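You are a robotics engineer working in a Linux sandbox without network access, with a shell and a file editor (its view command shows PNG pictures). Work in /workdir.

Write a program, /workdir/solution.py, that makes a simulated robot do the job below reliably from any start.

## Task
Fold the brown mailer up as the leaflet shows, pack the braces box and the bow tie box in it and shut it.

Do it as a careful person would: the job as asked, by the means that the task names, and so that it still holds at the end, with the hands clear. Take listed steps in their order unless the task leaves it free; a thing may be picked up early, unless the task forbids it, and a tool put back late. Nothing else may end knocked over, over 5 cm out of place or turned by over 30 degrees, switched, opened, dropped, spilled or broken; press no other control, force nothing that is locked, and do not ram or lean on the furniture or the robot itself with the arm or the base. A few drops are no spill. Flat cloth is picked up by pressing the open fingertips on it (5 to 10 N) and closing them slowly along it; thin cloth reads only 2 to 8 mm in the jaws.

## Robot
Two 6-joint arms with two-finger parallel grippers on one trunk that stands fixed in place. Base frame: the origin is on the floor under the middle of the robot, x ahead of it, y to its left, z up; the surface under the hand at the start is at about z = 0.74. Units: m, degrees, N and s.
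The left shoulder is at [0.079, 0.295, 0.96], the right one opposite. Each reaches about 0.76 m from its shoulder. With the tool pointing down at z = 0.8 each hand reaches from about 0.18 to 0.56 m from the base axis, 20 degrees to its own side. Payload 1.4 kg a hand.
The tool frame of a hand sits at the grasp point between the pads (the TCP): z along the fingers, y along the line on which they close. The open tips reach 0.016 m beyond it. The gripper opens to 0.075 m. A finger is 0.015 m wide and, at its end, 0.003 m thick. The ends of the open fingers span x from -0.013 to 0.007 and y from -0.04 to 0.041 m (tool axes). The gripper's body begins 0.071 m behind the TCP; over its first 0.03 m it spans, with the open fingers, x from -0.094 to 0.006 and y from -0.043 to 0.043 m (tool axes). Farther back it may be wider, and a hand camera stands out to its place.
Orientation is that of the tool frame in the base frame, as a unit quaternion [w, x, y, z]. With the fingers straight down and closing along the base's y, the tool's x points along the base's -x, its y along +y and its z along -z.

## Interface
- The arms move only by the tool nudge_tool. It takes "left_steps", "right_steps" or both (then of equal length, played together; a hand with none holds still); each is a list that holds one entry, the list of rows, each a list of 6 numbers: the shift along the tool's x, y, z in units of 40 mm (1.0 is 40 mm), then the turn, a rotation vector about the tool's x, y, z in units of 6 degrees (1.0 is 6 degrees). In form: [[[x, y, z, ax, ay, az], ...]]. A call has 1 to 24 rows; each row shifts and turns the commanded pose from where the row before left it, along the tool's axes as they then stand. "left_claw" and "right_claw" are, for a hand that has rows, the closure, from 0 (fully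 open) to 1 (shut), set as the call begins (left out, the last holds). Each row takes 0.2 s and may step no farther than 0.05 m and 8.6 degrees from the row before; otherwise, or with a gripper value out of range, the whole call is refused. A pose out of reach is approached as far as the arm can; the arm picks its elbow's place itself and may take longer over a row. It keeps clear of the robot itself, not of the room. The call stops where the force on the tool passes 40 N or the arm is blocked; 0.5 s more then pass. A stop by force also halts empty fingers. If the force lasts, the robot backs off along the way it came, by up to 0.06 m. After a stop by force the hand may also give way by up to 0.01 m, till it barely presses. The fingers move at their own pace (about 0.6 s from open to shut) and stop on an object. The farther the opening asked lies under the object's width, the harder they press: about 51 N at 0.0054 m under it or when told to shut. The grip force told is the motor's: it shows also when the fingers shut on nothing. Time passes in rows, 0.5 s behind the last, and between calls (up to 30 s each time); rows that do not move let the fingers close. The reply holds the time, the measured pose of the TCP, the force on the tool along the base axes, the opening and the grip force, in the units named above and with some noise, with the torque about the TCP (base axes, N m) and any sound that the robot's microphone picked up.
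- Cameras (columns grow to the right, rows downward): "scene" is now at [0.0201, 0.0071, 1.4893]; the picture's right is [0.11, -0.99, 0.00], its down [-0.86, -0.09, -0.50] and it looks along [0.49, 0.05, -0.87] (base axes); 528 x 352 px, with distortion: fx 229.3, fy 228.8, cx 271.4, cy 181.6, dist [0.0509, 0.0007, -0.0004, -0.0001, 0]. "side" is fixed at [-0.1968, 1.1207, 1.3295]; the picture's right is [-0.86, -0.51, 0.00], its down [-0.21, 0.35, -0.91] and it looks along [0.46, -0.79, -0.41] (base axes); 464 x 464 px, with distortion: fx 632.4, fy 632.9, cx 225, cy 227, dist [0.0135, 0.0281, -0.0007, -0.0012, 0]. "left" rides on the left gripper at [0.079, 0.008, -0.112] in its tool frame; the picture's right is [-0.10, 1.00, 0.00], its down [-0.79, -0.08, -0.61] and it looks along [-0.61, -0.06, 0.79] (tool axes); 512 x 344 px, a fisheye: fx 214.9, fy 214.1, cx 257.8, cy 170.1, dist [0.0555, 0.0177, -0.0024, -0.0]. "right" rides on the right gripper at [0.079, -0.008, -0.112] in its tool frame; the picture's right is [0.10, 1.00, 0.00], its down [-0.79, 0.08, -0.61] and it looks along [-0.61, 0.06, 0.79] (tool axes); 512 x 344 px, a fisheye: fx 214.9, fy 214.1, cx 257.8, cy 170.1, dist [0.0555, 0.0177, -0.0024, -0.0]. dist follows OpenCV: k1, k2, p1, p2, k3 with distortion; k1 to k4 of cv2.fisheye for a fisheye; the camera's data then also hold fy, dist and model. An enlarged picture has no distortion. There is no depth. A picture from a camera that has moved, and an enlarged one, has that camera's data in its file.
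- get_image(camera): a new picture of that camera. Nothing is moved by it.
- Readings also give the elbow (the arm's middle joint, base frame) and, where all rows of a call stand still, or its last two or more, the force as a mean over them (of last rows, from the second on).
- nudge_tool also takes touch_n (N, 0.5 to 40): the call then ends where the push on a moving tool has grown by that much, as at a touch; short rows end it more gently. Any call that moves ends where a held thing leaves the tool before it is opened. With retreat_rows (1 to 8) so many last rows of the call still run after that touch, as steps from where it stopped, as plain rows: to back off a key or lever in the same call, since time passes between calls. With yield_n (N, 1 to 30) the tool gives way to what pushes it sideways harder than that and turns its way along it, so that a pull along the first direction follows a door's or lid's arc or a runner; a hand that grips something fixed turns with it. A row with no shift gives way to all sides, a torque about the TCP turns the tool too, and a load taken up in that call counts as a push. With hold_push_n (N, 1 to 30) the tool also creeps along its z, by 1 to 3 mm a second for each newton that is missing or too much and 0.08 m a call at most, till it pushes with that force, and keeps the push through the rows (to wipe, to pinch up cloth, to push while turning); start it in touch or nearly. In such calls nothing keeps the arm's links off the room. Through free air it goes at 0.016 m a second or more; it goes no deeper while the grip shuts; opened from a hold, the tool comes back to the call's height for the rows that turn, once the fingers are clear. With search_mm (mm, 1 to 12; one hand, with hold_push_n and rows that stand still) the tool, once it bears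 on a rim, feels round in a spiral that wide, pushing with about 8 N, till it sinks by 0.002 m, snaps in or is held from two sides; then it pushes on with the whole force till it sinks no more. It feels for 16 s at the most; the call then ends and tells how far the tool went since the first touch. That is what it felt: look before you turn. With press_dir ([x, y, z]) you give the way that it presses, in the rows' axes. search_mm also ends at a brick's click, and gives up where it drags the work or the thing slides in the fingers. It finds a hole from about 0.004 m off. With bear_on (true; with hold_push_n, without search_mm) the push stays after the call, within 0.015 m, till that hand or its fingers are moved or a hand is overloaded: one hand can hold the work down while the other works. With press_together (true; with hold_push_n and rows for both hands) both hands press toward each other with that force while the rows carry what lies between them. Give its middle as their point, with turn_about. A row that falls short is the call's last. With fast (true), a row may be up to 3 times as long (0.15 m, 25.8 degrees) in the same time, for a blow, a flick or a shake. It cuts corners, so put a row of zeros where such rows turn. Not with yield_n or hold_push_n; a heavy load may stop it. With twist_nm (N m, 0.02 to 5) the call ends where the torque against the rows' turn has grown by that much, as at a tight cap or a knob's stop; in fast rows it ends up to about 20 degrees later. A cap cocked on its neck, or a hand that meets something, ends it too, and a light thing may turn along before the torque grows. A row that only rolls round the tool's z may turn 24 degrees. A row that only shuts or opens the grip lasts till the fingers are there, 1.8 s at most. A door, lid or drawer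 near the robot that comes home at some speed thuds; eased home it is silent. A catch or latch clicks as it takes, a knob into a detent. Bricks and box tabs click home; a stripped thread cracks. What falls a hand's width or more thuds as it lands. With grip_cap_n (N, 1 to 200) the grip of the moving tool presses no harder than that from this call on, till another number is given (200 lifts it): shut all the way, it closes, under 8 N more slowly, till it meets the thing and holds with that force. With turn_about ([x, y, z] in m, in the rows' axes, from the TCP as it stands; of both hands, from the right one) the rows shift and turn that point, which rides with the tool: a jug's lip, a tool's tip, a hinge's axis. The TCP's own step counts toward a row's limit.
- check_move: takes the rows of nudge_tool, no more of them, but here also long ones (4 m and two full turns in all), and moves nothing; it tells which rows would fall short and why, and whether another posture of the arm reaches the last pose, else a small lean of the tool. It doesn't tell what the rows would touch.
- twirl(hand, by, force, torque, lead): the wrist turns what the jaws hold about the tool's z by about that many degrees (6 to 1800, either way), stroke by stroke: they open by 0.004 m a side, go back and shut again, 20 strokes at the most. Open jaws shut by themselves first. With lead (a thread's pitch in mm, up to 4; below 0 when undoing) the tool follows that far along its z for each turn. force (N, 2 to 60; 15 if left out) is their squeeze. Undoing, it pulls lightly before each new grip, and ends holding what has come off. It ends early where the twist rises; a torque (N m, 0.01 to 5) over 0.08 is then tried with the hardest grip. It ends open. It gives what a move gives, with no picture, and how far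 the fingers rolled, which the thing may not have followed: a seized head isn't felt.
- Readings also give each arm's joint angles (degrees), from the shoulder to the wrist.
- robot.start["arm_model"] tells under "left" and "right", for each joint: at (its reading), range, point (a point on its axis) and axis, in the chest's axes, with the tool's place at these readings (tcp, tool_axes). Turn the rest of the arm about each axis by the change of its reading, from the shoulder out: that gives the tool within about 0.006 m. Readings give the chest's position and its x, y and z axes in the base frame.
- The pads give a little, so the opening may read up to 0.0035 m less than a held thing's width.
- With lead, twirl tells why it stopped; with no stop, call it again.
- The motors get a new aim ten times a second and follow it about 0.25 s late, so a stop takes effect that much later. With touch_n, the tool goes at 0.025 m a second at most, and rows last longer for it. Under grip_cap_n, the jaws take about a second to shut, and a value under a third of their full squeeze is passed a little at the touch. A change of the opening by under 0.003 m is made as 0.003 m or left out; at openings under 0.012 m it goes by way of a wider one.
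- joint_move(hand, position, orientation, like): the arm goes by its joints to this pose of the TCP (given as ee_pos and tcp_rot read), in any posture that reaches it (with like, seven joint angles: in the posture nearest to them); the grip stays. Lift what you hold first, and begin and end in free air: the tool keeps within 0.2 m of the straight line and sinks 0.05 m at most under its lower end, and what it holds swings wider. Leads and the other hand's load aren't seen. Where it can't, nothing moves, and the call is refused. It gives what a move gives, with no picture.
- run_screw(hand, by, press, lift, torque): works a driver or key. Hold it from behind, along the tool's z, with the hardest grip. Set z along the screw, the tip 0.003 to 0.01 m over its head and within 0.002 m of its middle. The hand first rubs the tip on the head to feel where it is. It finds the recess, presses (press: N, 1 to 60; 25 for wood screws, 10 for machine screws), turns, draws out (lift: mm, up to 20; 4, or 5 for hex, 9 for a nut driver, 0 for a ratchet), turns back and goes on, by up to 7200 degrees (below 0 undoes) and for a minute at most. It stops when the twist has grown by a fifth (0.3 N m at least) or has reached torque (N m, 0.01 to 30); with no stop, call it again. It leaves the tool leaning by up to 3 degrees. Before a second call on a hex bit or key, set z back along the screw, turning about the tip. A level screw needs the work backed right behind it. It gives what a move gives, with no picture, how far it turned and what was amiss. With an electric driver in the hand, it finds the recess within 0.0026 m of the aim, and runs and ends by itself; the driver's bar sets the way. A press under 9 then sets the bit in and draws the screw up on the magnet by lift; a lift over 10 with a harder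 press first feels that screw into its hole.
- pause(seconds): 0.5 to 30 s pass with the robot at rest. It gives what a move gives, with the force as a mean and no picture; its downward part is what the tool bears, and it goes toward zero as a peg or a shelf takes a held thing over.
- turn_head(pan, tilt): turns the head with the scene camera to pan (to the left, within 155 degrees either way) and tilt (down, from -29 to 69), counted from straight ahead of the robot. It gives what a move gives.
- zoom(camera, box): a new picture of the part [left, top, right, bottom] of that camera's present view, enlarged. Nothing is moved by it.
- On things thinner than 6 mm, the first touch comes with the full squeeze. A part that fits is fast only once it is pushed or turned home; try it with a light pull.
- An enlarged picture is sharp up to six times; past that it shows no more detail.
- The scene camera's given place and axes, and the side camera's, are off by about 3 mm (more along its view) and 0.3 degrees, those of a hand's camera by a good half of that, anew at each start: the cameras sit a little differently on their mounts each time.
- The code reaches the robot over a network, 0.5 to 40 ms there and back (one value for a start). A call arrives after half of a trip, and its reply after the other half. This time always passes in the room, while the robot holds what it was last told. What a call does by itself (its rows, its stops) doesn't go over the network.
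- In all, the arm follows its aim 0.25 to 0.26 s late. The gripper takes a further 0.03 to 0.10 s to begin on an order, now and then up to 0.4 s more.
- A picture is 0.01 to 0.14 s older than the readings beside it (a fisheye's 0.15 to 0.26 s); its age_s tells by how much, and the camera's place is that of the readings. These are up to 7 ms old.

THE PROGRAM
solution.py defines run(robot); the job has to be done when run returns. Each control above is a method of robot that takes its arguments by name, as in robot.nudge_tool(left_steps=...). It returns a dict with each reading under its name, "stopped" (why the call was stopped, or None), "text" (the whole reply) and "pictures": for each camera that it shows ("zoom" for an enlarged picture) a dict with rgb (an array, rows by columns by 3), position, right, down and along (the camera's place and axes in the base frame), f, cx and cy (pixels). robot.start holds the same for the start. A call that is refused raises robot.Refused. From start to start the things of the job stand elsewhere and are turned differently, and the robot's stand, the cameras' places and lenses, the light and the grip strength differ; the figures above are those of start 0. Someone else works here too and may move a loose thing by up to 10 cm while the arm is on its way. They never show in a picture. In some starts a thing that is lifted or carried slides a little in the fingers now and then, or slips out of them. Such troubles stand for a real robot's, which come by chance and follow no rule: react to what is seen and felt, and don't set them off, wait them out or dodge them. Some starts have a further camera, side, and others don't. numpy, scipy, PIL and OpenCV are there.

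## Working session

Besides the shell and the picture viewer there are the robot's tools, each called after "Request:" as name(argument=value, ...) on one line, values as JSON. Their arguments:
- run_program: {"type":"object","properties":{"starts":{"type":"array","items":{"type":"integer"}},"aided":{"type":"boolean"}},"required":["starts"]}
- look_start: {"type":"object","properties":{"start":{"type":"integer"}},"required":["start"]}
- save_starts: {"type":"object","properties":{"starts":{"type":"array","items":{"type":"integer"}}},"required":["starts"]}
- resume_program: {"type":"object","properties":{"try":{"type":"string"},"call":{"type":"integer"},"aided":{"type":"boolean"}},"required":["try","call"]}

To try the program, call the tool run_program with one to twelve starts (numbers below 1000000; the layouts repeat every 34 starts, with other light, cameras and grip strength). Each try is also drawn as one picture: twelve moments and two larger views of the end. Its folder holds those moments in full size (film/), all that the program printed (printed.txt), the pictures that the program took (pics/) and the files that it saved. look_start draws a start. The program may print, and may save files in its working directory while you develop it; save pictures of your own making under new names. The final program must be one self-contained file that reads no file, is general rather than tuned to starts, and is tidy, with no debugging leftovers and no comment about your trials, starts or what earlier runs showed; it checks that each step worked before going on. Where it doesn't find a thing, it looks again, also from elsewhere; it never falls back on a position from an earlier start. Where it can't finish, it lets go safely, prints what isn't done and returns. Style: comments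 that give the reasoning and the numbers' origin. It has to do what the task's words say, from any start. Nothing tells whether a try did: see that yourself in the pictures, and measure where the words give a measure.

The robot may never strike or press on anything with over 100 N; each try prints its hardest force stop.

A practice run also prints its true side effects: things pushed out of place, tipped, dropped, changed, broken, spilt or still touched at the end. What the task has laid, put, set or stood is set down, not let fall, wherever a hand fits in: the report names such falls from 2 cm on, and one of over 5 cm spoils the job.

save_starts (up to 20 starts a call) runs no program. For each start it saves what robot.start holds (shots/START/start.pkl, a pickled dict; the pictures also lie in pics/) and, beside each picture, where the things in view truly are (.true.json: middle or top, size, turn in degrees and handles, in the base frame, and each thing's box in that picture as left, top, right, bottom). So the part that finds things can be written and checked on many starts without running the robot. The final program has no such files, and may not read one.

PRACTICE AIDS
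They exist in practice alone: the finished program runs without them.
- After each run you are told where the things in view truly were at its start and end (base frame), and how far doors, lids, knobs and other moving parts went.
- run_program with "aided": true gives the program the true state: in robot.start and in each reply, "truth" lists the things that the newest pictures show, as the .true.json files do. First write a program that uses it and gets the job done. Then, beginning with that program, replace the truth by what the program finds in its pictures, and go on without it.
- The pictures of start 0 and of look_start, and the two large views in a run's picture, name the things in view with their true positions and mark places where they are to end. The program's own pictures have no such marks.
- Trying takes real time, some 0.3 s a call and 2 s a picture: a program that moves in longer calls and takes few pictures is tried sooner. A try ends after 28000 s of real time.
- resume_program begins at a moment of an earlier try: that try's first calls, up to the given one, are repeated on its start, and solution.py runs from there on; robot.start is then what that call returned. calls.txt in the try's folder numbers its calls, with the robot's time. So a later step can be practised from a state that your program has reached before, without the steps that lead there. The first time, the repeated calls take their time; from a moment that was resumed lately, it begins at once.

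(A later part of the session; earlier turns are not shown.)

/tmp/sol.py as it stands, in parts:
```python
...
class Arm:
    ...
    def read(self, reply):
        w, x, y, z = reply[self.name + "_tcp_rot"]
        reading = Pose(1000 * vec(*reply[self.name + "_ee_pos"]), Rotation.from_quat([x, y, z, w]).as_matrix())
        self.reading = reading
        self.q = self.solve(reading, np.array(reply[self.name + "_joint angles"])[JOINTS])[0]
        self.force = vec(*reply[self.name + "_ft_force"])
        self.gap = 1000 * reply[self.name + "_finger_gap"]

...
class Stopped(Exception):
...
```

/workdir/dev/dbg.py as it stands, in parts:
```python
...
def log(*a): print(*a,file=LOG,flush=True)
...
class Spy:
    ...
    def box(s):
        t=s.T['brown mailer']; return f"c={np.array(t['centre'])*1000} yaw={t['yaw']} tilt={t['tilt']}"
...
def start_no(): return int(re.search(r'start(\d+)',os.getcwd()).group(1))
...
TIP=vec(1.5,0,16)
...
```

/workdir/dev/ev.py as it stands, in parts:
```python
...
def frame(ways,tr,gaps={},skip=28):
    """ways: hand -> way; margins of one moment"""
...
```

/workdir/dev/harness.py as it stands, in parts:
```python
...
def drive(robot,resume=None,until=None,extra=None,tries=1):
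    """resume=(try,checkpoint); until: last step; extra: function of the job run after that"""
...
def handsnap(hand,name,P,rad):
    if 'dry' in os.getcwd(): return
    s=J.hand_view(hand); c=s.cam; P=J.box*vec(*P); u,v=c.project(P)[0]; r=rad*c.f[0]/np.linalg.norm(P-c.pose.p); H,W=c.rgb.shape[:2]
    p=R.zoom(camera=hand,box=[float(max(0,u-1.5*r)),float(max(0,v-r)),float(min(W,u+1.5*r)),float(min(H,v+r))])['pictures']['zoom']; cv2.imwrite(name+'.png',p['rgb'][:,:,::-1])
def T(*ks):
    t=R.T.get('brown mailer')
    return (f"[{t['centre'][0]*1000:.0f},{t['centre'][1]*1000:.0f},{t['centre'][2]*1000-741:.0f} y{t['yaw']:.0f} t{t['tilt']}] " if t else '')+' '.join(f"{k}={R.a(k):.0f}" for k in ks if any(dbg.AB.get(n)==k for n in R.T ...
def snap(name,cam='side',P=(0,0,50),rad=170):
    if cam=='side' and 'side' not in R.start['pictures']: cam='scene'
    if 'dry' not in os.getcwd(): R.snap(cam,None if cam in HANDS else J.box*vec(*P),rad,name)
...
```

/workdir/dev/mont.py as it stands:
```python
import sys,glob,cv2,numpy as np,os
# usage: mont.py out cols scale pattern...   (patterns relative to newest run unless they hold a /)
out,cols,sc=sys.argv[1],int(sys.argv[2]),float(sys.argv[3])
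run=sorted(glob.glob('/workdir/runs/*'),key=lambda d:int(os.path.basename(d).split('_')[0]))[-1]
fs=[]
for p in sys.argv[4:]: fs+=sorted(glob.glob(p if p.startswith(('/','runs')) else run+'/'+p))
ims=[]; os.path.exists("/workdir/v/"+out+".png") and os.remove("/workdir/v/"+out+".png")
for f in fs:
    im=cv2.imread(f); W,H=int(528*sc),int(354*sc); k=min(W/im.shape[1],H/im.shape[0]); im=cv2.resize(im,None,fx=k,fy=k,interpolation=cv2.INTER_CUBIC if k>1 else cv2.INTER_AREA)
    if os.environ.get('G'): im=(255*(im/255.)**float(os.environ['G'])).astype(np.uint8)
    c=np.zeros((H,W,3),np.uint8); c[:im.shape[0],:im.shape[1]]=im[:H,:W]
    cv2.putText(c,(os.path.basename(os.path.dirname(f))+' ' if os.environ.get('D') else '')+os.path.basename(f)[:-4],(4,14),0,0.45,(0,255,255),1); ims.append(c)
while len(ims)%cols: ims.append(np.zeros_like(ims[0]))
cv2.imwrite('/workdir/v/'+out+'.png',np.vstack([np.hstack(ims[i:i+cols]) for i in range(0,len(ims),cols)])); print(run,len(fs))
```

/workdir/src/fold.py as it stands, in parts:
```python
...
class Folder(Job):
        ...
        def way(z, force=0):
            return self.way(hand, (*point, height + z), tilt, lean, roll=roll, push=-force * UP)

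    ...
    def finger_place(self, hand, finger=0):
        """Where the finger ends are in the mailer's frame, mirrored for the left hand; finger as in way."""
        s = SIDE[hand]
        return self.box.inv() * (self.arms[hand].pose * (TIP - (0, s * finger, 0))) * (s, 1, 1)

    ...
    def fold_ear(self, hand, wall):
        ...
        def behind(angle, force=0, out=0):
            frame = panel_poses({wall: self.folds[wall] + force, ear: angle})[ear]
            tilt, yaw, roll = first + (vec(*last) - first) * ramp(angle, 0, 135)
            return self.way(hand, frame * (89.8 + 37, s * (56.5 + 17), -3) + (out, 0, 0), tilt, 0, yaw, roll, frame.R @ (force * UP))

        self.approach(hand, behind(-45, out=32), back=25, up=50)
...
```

View /workdir/v/m.png

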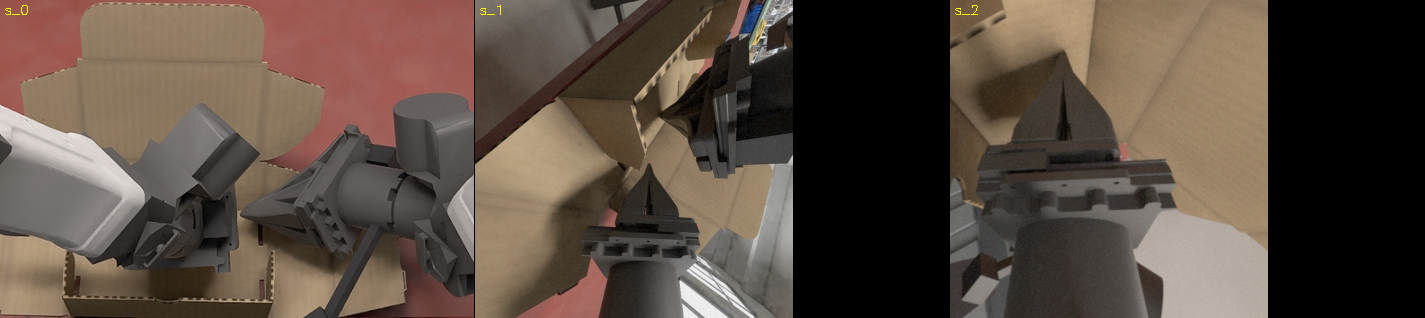

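```bash
cd /workdir; python3 - <<'E'
def sub(f,a,b,n=1):
    s=open(f).read(); assert s.count(a)>=1,(f,a); open(f,'w').write(s.replace(a,b,n))
sub('src/fold.py','''            return self.way(hand, frame * (89.8 + 37, s * (56.5 + 17), -3) + (out, 0, 0), tilt, 0, yaw, roll, frame.R @ (force * UP))
''','''            spot = frame * (89.8 + 36, s * (56.5 + np.interp(angle, (40, 110), (26, 18))), -3)
            return self.way(hand, spot + (out, 0, 0), tilt, 0, yaw, roll, frame.R @ (force * UP))
''')
E
cat > solution.py <<'E'
import sys; sys.path[:0]=['/workdir/dev']
from harness import *
def run(robot): drive(robot,resume=(f'094_start{start_no()}','ear_left_back'),until='ear_right_back',tries=1)
E
for d in runs/088_start* runs/089_start* runs/094_start*; do echo "${d##runs/} $(grep -E 'bent.* F=[0-9]+ lfe|track.* F=[0-9]+/[0-9]+ lfe' $d/log.txt | sed -E 's/ +/ /g; s/\[[0-9]+,[^]]*\]//g; s/track \[[^]]*\]//; s/ [lr]fe=[-0-9/]+//g' | tr '\n' '|' | cut -c1-150)"; done | head -40; grep -h -B1 'passed its limit' runs/08[89]_start*/log.txt runs/094_start*/log.txt | grep -v '^--' | cut -c1-110
```

```text
088_start0  bent [ 64.7 -21.3 23.6] [-9.2 5.3 25.8]  F=147|   F=84/87|
088_start1  bent [ 66.5 -32.6 17.3] [-12.2 7.8 30.3]  F=140|   F=81/83| bent [ 64.6 -30.1 19.2] [-10.5 7.1 29.9]  F=142|   F=82/84|
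088_start10  bent [ 65.9 -26.2 20.1] [-11.6 6.1 25.9]  F=141|   F=82/84|
088_start11  bent [ 64. -27.1 21.4] [-10.2 5.6 28.7]  F=144|   F=82/86|
088_start2  bent [ 64.9 -23.9 22.2] [-9.5 5.9 28.4]  F=146|   F=85/87|
088_start4  bent [ 65.1 -20.5 22.8] [-9.7 5.6 27.2]  F=146|   F=85/87|
088_start5  bent [ 64.9 -26.6 22.3] [-12.6 6. 27.4]  F=142|   F=82/84| bent [ 65.6 -20.8 23.9] [-9.4 5.3 26.6]  F=146|   F=84/87|
088_start6  bent [ 64. -28. 23.] [-11.3 5.9 29.9]  F=142|   F=81/84| bent [ 66.1 -21. 24. ] [-8.9 4.1 28.7]  F=147|   F=85/87|
088_start7    F=62/75| bent [ 65.2 -26. 22.7] [-7.3 5. 28.8]  F=147|   F=84/87|
088_start8  bent [ 64.4 -24. 22.6] [-8.9 5.2 26.6]  F=146|   F=85/87|
089_start10 
089_start12  bent [ 65.7 -22.1 23.4] [-6.6 3.6 26.6]  F=146|   F=84/87|
089_start13  bent [ 64.6 -27.2 22.1] [-10.2 6.3 28.1]  F=144|   F=82/86|
089_start14  bent [ 65.1 -22.2 22. ] [-9.2 6.8 28.8]  F=146|   F=84/87|
089_start15  bent [ 65.3 -26.7 20.7] [-10.9 5.7 29.4]  F=144|   F=83/86|
089_start16  bent [ 65.4 -20.1 22.5] [-8.6 5. 25.9]  F=147|   F=85/88|
089_start17  bent [ 65.1 -21.5 24. ] [-10.1 5.3 27.5]  F=146|   F=85/87|
089_start18 
089_start20    F=56/75| bent [ 64.9 -17. 26.1] [-4.8 2.7 26.9]  F=149|   F=87/89|
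089_start33  bent [ 65. -19.2 23.1] [-10.9 5.3 27.2]  F=146|   F=85/87|
094_start10  bent [ 65.4 -25.7 19.9] [-11.5 7.7 27. ]  F=141|   F=82/84|
094_start18  bent [ 64.9 -22.2 23.3] [-10.8 6.2 27.2]  F=146|   F=85/87|
094_start21  bent [ 64.7 -28.5 20.8] [-14.6 7. 29.6]  F=141|   F=81/84|
094_start22  bent [ 64.4 -26.6 21. ] [-10.5 4.9 28.6]  F=144|   F=83/86|
094_start23  bent [ 64.9 -26. 21.7] [-10.8 6. 28.1]  F=144|   F=84/86|
094_start24    F=56/75| bent [ 64.3 -26.1 21.8] [-6.5 5.2 27.7]  F=149|   F=87/89|
094_start25  bent [ 65.1 -22.1 23. ] [-9.3 3.9 24.9]  F=146|   F=85/87|
094_start26  bent [ 66. -28.9 21.2] [-12.8 6.6 29.4]  F=141|   F=81/84|
094_start27  bent [ 64.1 -26.2 21.1] [-8.6 6.1 29.6]  F=146|   F=84/87|
094_start28  bent [ 65.4 -22. 22.7] [-10.1 6. 28. ]  F=146|   F=83/87|
  hold [33.5 22.  -3.4] [-4.   2.3 24.8]
   >> 407 stopped in row 1 (left hand): the force on the tool passed its limit a []
== cock call 179 t 197
   >> 183 stopped in row 5 (right hand): the force on the tool passed its limit  []
  TROUBLE stopped in row 5 (right hand): the force on the tool passed its limit at 40 N (the readings are from
   ~~ 294 nudge_tool [ 7. -3.  0.] 0.0 bend:96/achieve:87/fold_front:153
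   >> 294 stopped in row 8 (left hand): the force on the tool passed its limit a []
  TROUBLE stopped in row 8 (left hand): the force on the tool passed its limit at 40 N (the readings are from 
  hold [32.9 19.6 -4.5] [-1.3  2.2 24.4]
   >> 382 stopped in row 1 (left hand): the force on the tool passed its limit a []
  hold [33.8 19.  -6.1] [-3.6  2.7 24.7]
   >> 385 stopped in row 1 (left hand): the force on the tool passed its limit a []
  hold [-4.3 68.8 -4.7] [ 0.9 -1.2 26.5]
   >> 219 stopped in row 1 (left hand): the force on the tool passed its limit a []
  hold [34.5 20.1 -4.6] [-3.5  2.9 24.4]
   >> 367 stopped in row 1 (left hand): the force on the tool passed its limit a []
   ~~ 309 nudge_tool [ 6. -3.  0.] -1.0 bend:116/achieve:106/fold_front:157
   >> 309 stopped in row 8 (left hand): the force on the tool passed its limit a []
  TROUBLE stopped in row 8 (left hand): the force on the tool passed its limit at 40 N (the readings are from 
   ~~ 410 nudge_tool [-2. 18.  0.] -7.0 bend:129/achieve:119/turn_ear:201/fold_ear:177
   >> 410 stopped in row 23 (left hand): the force on the tool passed its limit  []
  hold [26.8 23.7 -6.3] [-1.5 -0.9 26.6]
   >> 447 stopped in row 15 (left hand): the force on the tool passed its limit  []
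  hold [34.4 19.7 -5.5] [-3.5  2.4 24.1]
   >> 404 stopped in row 1 (left hand): the force on the tool passed its limit a []
  hold [34.4 21.6 -3.4] [-1.9  1.9 24.5]
   >> 374 stopped in row 1 (left hand): the force on the tool passed its limit a []
   ~~ 94 nudge_tool [ 3. -4.  1.] -2.0 insist:102/place_blank:246/slide:202
   >> 94 stopped in row 10 (left hand): the force on the tool passed its limit  []
   ~~ 103 nudge_tool [ 4. -5. -1.] -3.0 insist:102/place_blank:246/slide:202
   >> 103 stopped in row 9 (left hand): the force on the tool passed its limit a []
  lifted [216.9   0.   -2.6] [385,-1,0 y-94 t0] ro=6 rt=5 ri=5 lo=0 lt=-0 li=-0
   >> 187 stopped in row 3 (left hand): the force on the tool passed its limit a []
   ~~ 285 nudge_tool [ 7. -3.  0.] 0.0 bend:129/achieve:119/fold_front:158
   >> 285 stopped in row 8 (left hand): the force on the tool passed its limit a []
  TROUBLE stopped in row 8 (left hand): the force on the tool passed its limit at 40 N (the readings are from 
```

Request:
resume_program(try="094_start10", call=380, aided=true)

```text
start 10: the program ran to its end; ended at 595 s after 23 calls; force stops 0; side effects: none; picture: runs/098_start10/film.png
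truly, at the start (base frame, m): brown mailer middle [0.464, 0.006, 0.741], turned -58.0 degrees; braces box middle [0.47, -0.401, 0.749], turned 28.0 degrees; brown mailer inside top [0.468, 0.008, 0.743], turned -58.0 degrees; bow tie box middle [0.655, 0.305, 0.749], turned 65.0 degrees; brown mailer left inner wall middle [0.363, 0.169, 0.741], turned to 0.0 degrees (shut 90.0, open 0.0); brown mailer left wall top middle [0.381, 0.14, 0.741], turned to 0.0 degrees (shut 90.0, open 0.0); brown mailer left outer wall middle [0.399, 0.112, 0.741], turned to -0.0 degrees (shut 90.0, open 0.0); brown mailer left back ear middle [0.476, 0.149, 0.741], turned to 0.0 degrees (shut 90.0, open 0.0)
truly, at the end (base frame, m): brown mailer middle [0.36, 0.004, 0.741], turned -91.0 degrees; braces box middle [0.47, -0.401, 0.749], turned 28.0 degrees; brown mailer inside top [0.364, 0.004, 0.743], turned -91.0 degrees; bow tie box middle [0.474, 0.362, 0.749], turned -1.0 degrees; brown mailer right inner wall middle [0.357, -0.182, 0.76], turned to 1.0 degrees (shut 90.0, open 0.0); brown mailer left inner wall middle [0.364, 0.195, 0.742], turned to 0.1 degrees (shut 90.0, open 0.0); brown mailer left lid wing middle [0.413, 0.108, 0.858], turned to 0.5 degrees (shut 90.0, open 0.0); brown mailer left wall top middle [0.363, 0.162, 0.742], turned to 0.1 degrees (shut 90.0, open 0.0); brown mailer right lid wing middle [0.409, -0.101, 0.858], turned to 0.4 degrees (shut 90.0, open 0.0); brown mailer right wall top middle [0.357, -0.153, 0.744], turned to 28.4 degrees (shut 90.0, open 0.0); brown mailer left outer wall middle [0.363, 0.128, 0.742], turned to 0.1 degrees (shut 90.0, open 0.0); brown mailer left front ear middle [0.327, 0.096, 0.773], turned to 88.5 degrees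 (shut 90.0, open 0.0); brown mailer right outer wall middle [0.358, -0.12, 0.742], turned to 0.3 degrees (shut 90.0, open 0.0); brown mailer right back ear middle [0.409, -0.111, 0.77], turned to 9.6 degrees (shut 90.0, open 0.0); brown mailer right front ear middle [0.324, -0.087, 0.773], turned to 86.3 degrees (shut 90.0, open 0.0); brown mailer left back ear middle [0.393, 0.096, 0.77], turned to 83.6 degrees (shut 90.0, open 0.0)
truly, parts that move: brown mailer left inner wall turns from 90 (shut) to 0 (open) degrees: 0 at the start, 0 to 0.1 on the way, 0.1 at the end; brown mailer left wall top turns from 90 (shut) to 0 (open) degrees: 0 at the start, 0 to 0.1 on the way, 0.1 at the end; brown mailer left outer wall turns from 90 (shut) to 0 (open) degrees: -0 at the start, -0 to 0.4 on the way, 0.1 at the end; brown mailer left back ear turns from 90 (shut) to 0 (open) degrees: 0 at the start, 0 to 83.7 on the way, 83.6 at the end; brown mailer right inner wall turns from 90 (shut) to 0 (open) degrees: 1 at the start, 1 to 1 on the way, 1 at the end; brown mailer left lid wing turns from 90 (shut) to 0 (open) degrees: 0.5 at the start, 0.5 to 0.5 on the way, 0.5 at the end; brown mailer right wall top turns from 90 (shut) to 0 (open) degrees: 28.5 at the start, 28.4 to 28.5 on the way, 28.4 at the end; brown mailer right lid wing turns from 90 (shut) to 0 (open) degrees: 0.4 at the start, 0.4 to 0.4 on the way, 0.4 at the end
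```

```bash
cd /workdir; d=$(ls -dt runs/* | head -1); echo $d; cut -c1-170 $d/log.txt | head -40
```

```text
runs/098_start10
  track [375.5   7.3 -90.3] [360,4,0 y-91 t0]  
  locate braces box 0.93 [ 488. -392.  740.]
  locate bow tie box 0.67 [480. 364. 740.]
  hold [26.  25.1 -4.9] [-1.6  0.5 24.4]
  bent [360,4,0 y-91 t0] rbe=4 F=84 B=83
  pushed [360,4,0 y-91 t0] F=84 B=92
  track [376.1   7.1 -90.3] [360,4,0 y-91 t0]  rbe=15/10 B=93/92
STOPPED ear_right_back it did not hold in 1 tries ['bend:129']
```

```bash
cd /workdir; sed -n '383,396p' runs/098_start10/calls.txt; cat > solution.py <<'E'
import sys; sys.path[:0]=['/workdir/dev']
from harness import *
og=Job.go; N=[0]
def go(self,hand,*ways,**k):
    a=self.arms[hand]
    def rep():
        N[0]+=1; log(N[0],self.finger_place(hand),self.box.inv()*(a.aim*TIP),a.force,a.q,T('B','lid','rw','rbe','ro'))
        handsnap('right',f's_{N[0]}',(125,70,25),70); snap(f's_{N[0]}s','scene',P=(120,70,30),rad=80)
    if hand=='right' and len(ways)>10:
        rep()
        for w in (ways[:1],ways[1:2],ways[2:3],ways[3:5]):
            r=og(self,hand,*w,**k); rep()
        raise Stopped('x')
    return og(self,hand,*ways,**k)
Job.go=go
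def run(robot): drive(robot,resume=(f'094_start{start_no()}','ear_left_back'),until='ear_right_back',tries=1)
E
```

```text
383 552.0 s get_image
384 553.6 s joint_move
385 555.4 s nudge_tool
386 558.5 s nudge_tool
387 560.0 s joint_move
388 561.3 s nudge_tool
389 566.7 s nudge_tool
390 567.6 s nudge_tool
391 575.1 s pause
392 576.8 s nudge_tool
393 578.4 s nudge_tool
394 579.6 s joint_move
395 581.2 s joint_move
396 582.5 s nudge_tool
```

Request:
resume_program(try="094_start10", call=380, aided=true)

```text
start 10: the program ran to its end; ended at 588 s after 48 calls; force stops 0; side effects: none; picture: runs/099_start10/film.png
truly, at the start (base frame, m): brown mailer middle [0.464, 0.006, 0.741], turned -58.0 degrees; braces box middle [0.47, -0.401, 0.749], turned 28.0 degrees; brown mailer inside top [0.468, 0.008, 0.743], turned -58.0 degrees; bow tie box middle [0.655, 0.305, 0.749], turned 65.0 degrees; brown mailer left inner wall middle [0.363, 0.169, 0.741], turned to 0.0 degrees (shut 90.0, open 0.0); brown mailer left wall top middle [0.381, 0.14, 0.741], turned to 0.0 degrees (shut 90.0, open 0.0); brown mailer left outer wall middle [0.399, 0.112, 0.741], turned to -0.0 degrees (shut 90.0, open 0.0); brown mailer left back ear middle [0.476, 0.149, 0.741], turned to 0.0 degrees (shut 90.0, open 0.0)
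truly, at the end (base frame, m): brown mailer middle [0.361, 0.004, 0.741], turned -91.0 degrees; braces box middle [0.47, -0.401, 0.749], turned 28.0 degrees; brown mailer inside top [0.365, 0.004, 0.743], turned -91.0 degrees; bow tie box middle [0.474, 0.362, 0.749], turned -1.0 degrees; brown mailer right inner wall middle [0.358, -0.182, 0.76], turned to 1.0 degrees (shut 90.0, open 0.0); brown mailer left inner wall middle [0.365, 0.195, 0.742], turned to 0.1 degrees (shut 90.0, open 0.0); brown mailer left lid wing middle [0.414, 0.108, 0.858], turned to 0.5 degrees (shut 90.0, open 0.0); brown mailer left wall top middle [0.364, 0.162, 0.742], turned to 0.1 degrees (shut 90.0, open 0.0); brown mailer right lid wing middle [0.41, -0.101, 0.858], turned to 0.4 degrees (shut 90.0, open 0.0); brown mailer right wall top middle [0.358, -0.153, 0.744], turned to 28.4 degrees (shut 90.0, open 0.0); brown mailer left outer wall middle [0.364, 0.128, 0.742], turned to 0.3 degrees (shut 90.0, open 0.0); brown mailer left front ear middle [0.328, 0.095, 0.773], turned to 88.5 degrees (shut 90.0, open 0.0); brown mailer right outer wall middle [0.359, -0.12, 0.742], turned to 0.3 degrees (shut 90.0, open 0.0); brown mailer right back ear middle [0.409, -0.111, 0.77], turned to 13.5 degrees (shut 90.0, open 0.0); brown mailer right front ear middle [0.325, -0.087, 0.773], turned to 86.3 degrees (shut 90.0, open 0.0); brown mailer left back ear middle [0.394, 0.096, 0.77], turned to 83.6 degrees (shut 90.0, open 0.0)
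truly, parts that move: brown mailer left inner wall turns from 90 (shut) to 0 (open) degrees: 0 at the start, 0 to 0.1 on the way, 0.1 at the end; brown mailer left wall top turns from 90 (shut) to 0 (open) degrees: 0 at the start, 0 to 0.1 on the way, 0.1 at the end; brown mailer left outer wall turns from 90 (shut) to 0 (open) degrees: -0 at the start, -0 to 0.4 on the way, 0.3 at the end; brown mailer left back ear turns from 90 (shut) to 0 (open) degrees: 0 at the start, 0 to 83.7 on the way, 83.6 at the end; brown mailer right inner wall turns from 90 (shut) to 0 (open) degrees: 1 at the start, 1 to 1 on the way, 1 at the end; brown mailer left lid wing turns from 90 (shut) to 0 (open) degrees: 0.5 at the start, 0.5 to 0.5 on the way, 0.5 at the end; brown mailer right wall top turns from 90 (shut) to 0 (open) degrees: 28.5 at the start, 28.4 to 28.5 on the way, 28.4 at the end; brown mailer right lid wing turns from 90 (shut) to 0 (open) degrees: 0.4 at the start, 0.4 to 0.4 on the way, 0.4 at the end
```

```bash
cd /workdir; d=$(ls -dt runs/* | head -1); echo $d; cut -c1-170 $d/log.txt | head -12; cd $d; G=0.7 python3 /workdir/dev/mont.py m 4 0.75 's_*.png'
```

```text
runs/099_start10
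  track [375.5   7.3 -90.3] [360,4,0 y-91 t0]  
  locate braces box 0.93 [ 488. -392.  740.]
  locate bow tie box 0.67 [480. 364. 740.]
  hold [26.1 25.4 -4.8] [-0.6  0.  25.2]
1 [146.1  87.3  24. ] [144.1  89.4  21.8] [ 1.6 -0.6 -0.2] [  4.3  76.6  41.8  85.7  38.1 -42.9] [360,4,0 y-91 t0] B=79 lid=1 rw=0 rbe=-27 ro=0
2 [114.1  90.1  19.8] [112.1  89.4  21.8] [ 1.8  0.5 -0.6] [  8.   77.6  40.3  81.8  37.4 -37. ] [360,4,0 y-91 t0] B=92 lid=1 rw=0 rbe=-27 ro=0
3 [121.7  80.9  21.2] [122.1  77.5  24. ] [ 0.   0.3 -0.6] [  7.2  73.1  49.4  77.7  37.3 -38.1] [360,4,0 y-91 t0] B=92 lid=1 rw=0 rbe=2 ro=0
4 [125.5  62.   24.2] [125.4  67.2  26.2] [ 0.8  0.5 -1.1] [  7.1  69.9  56.2  76.9  37.3 -38.4] [360,4,0 y-91 t0] B=92 lid=1 rw=0 rbe=7 ro=0
5 [122.8  38.1  29.3] [123.6  46.5  28.9] [ 3.  -0.8 -1.1] [  5.8  55.9  84.7  51.2  34.5 -19.1] [360,4,0 y-91 t0] B=92 lid=1 rw=0 rbe=38 ro=0
  TROUBLE x ['turn_ear:202', 'fold_ear:178']
  track [377.4   7.1 -90.4] [361,4,0 y-91 t0]  rbe=16/14 B=94/92
STOPPED ear_right_back it did not hold in 1 tries ['bend:129']
/workdir/runs/099_start10 10
```

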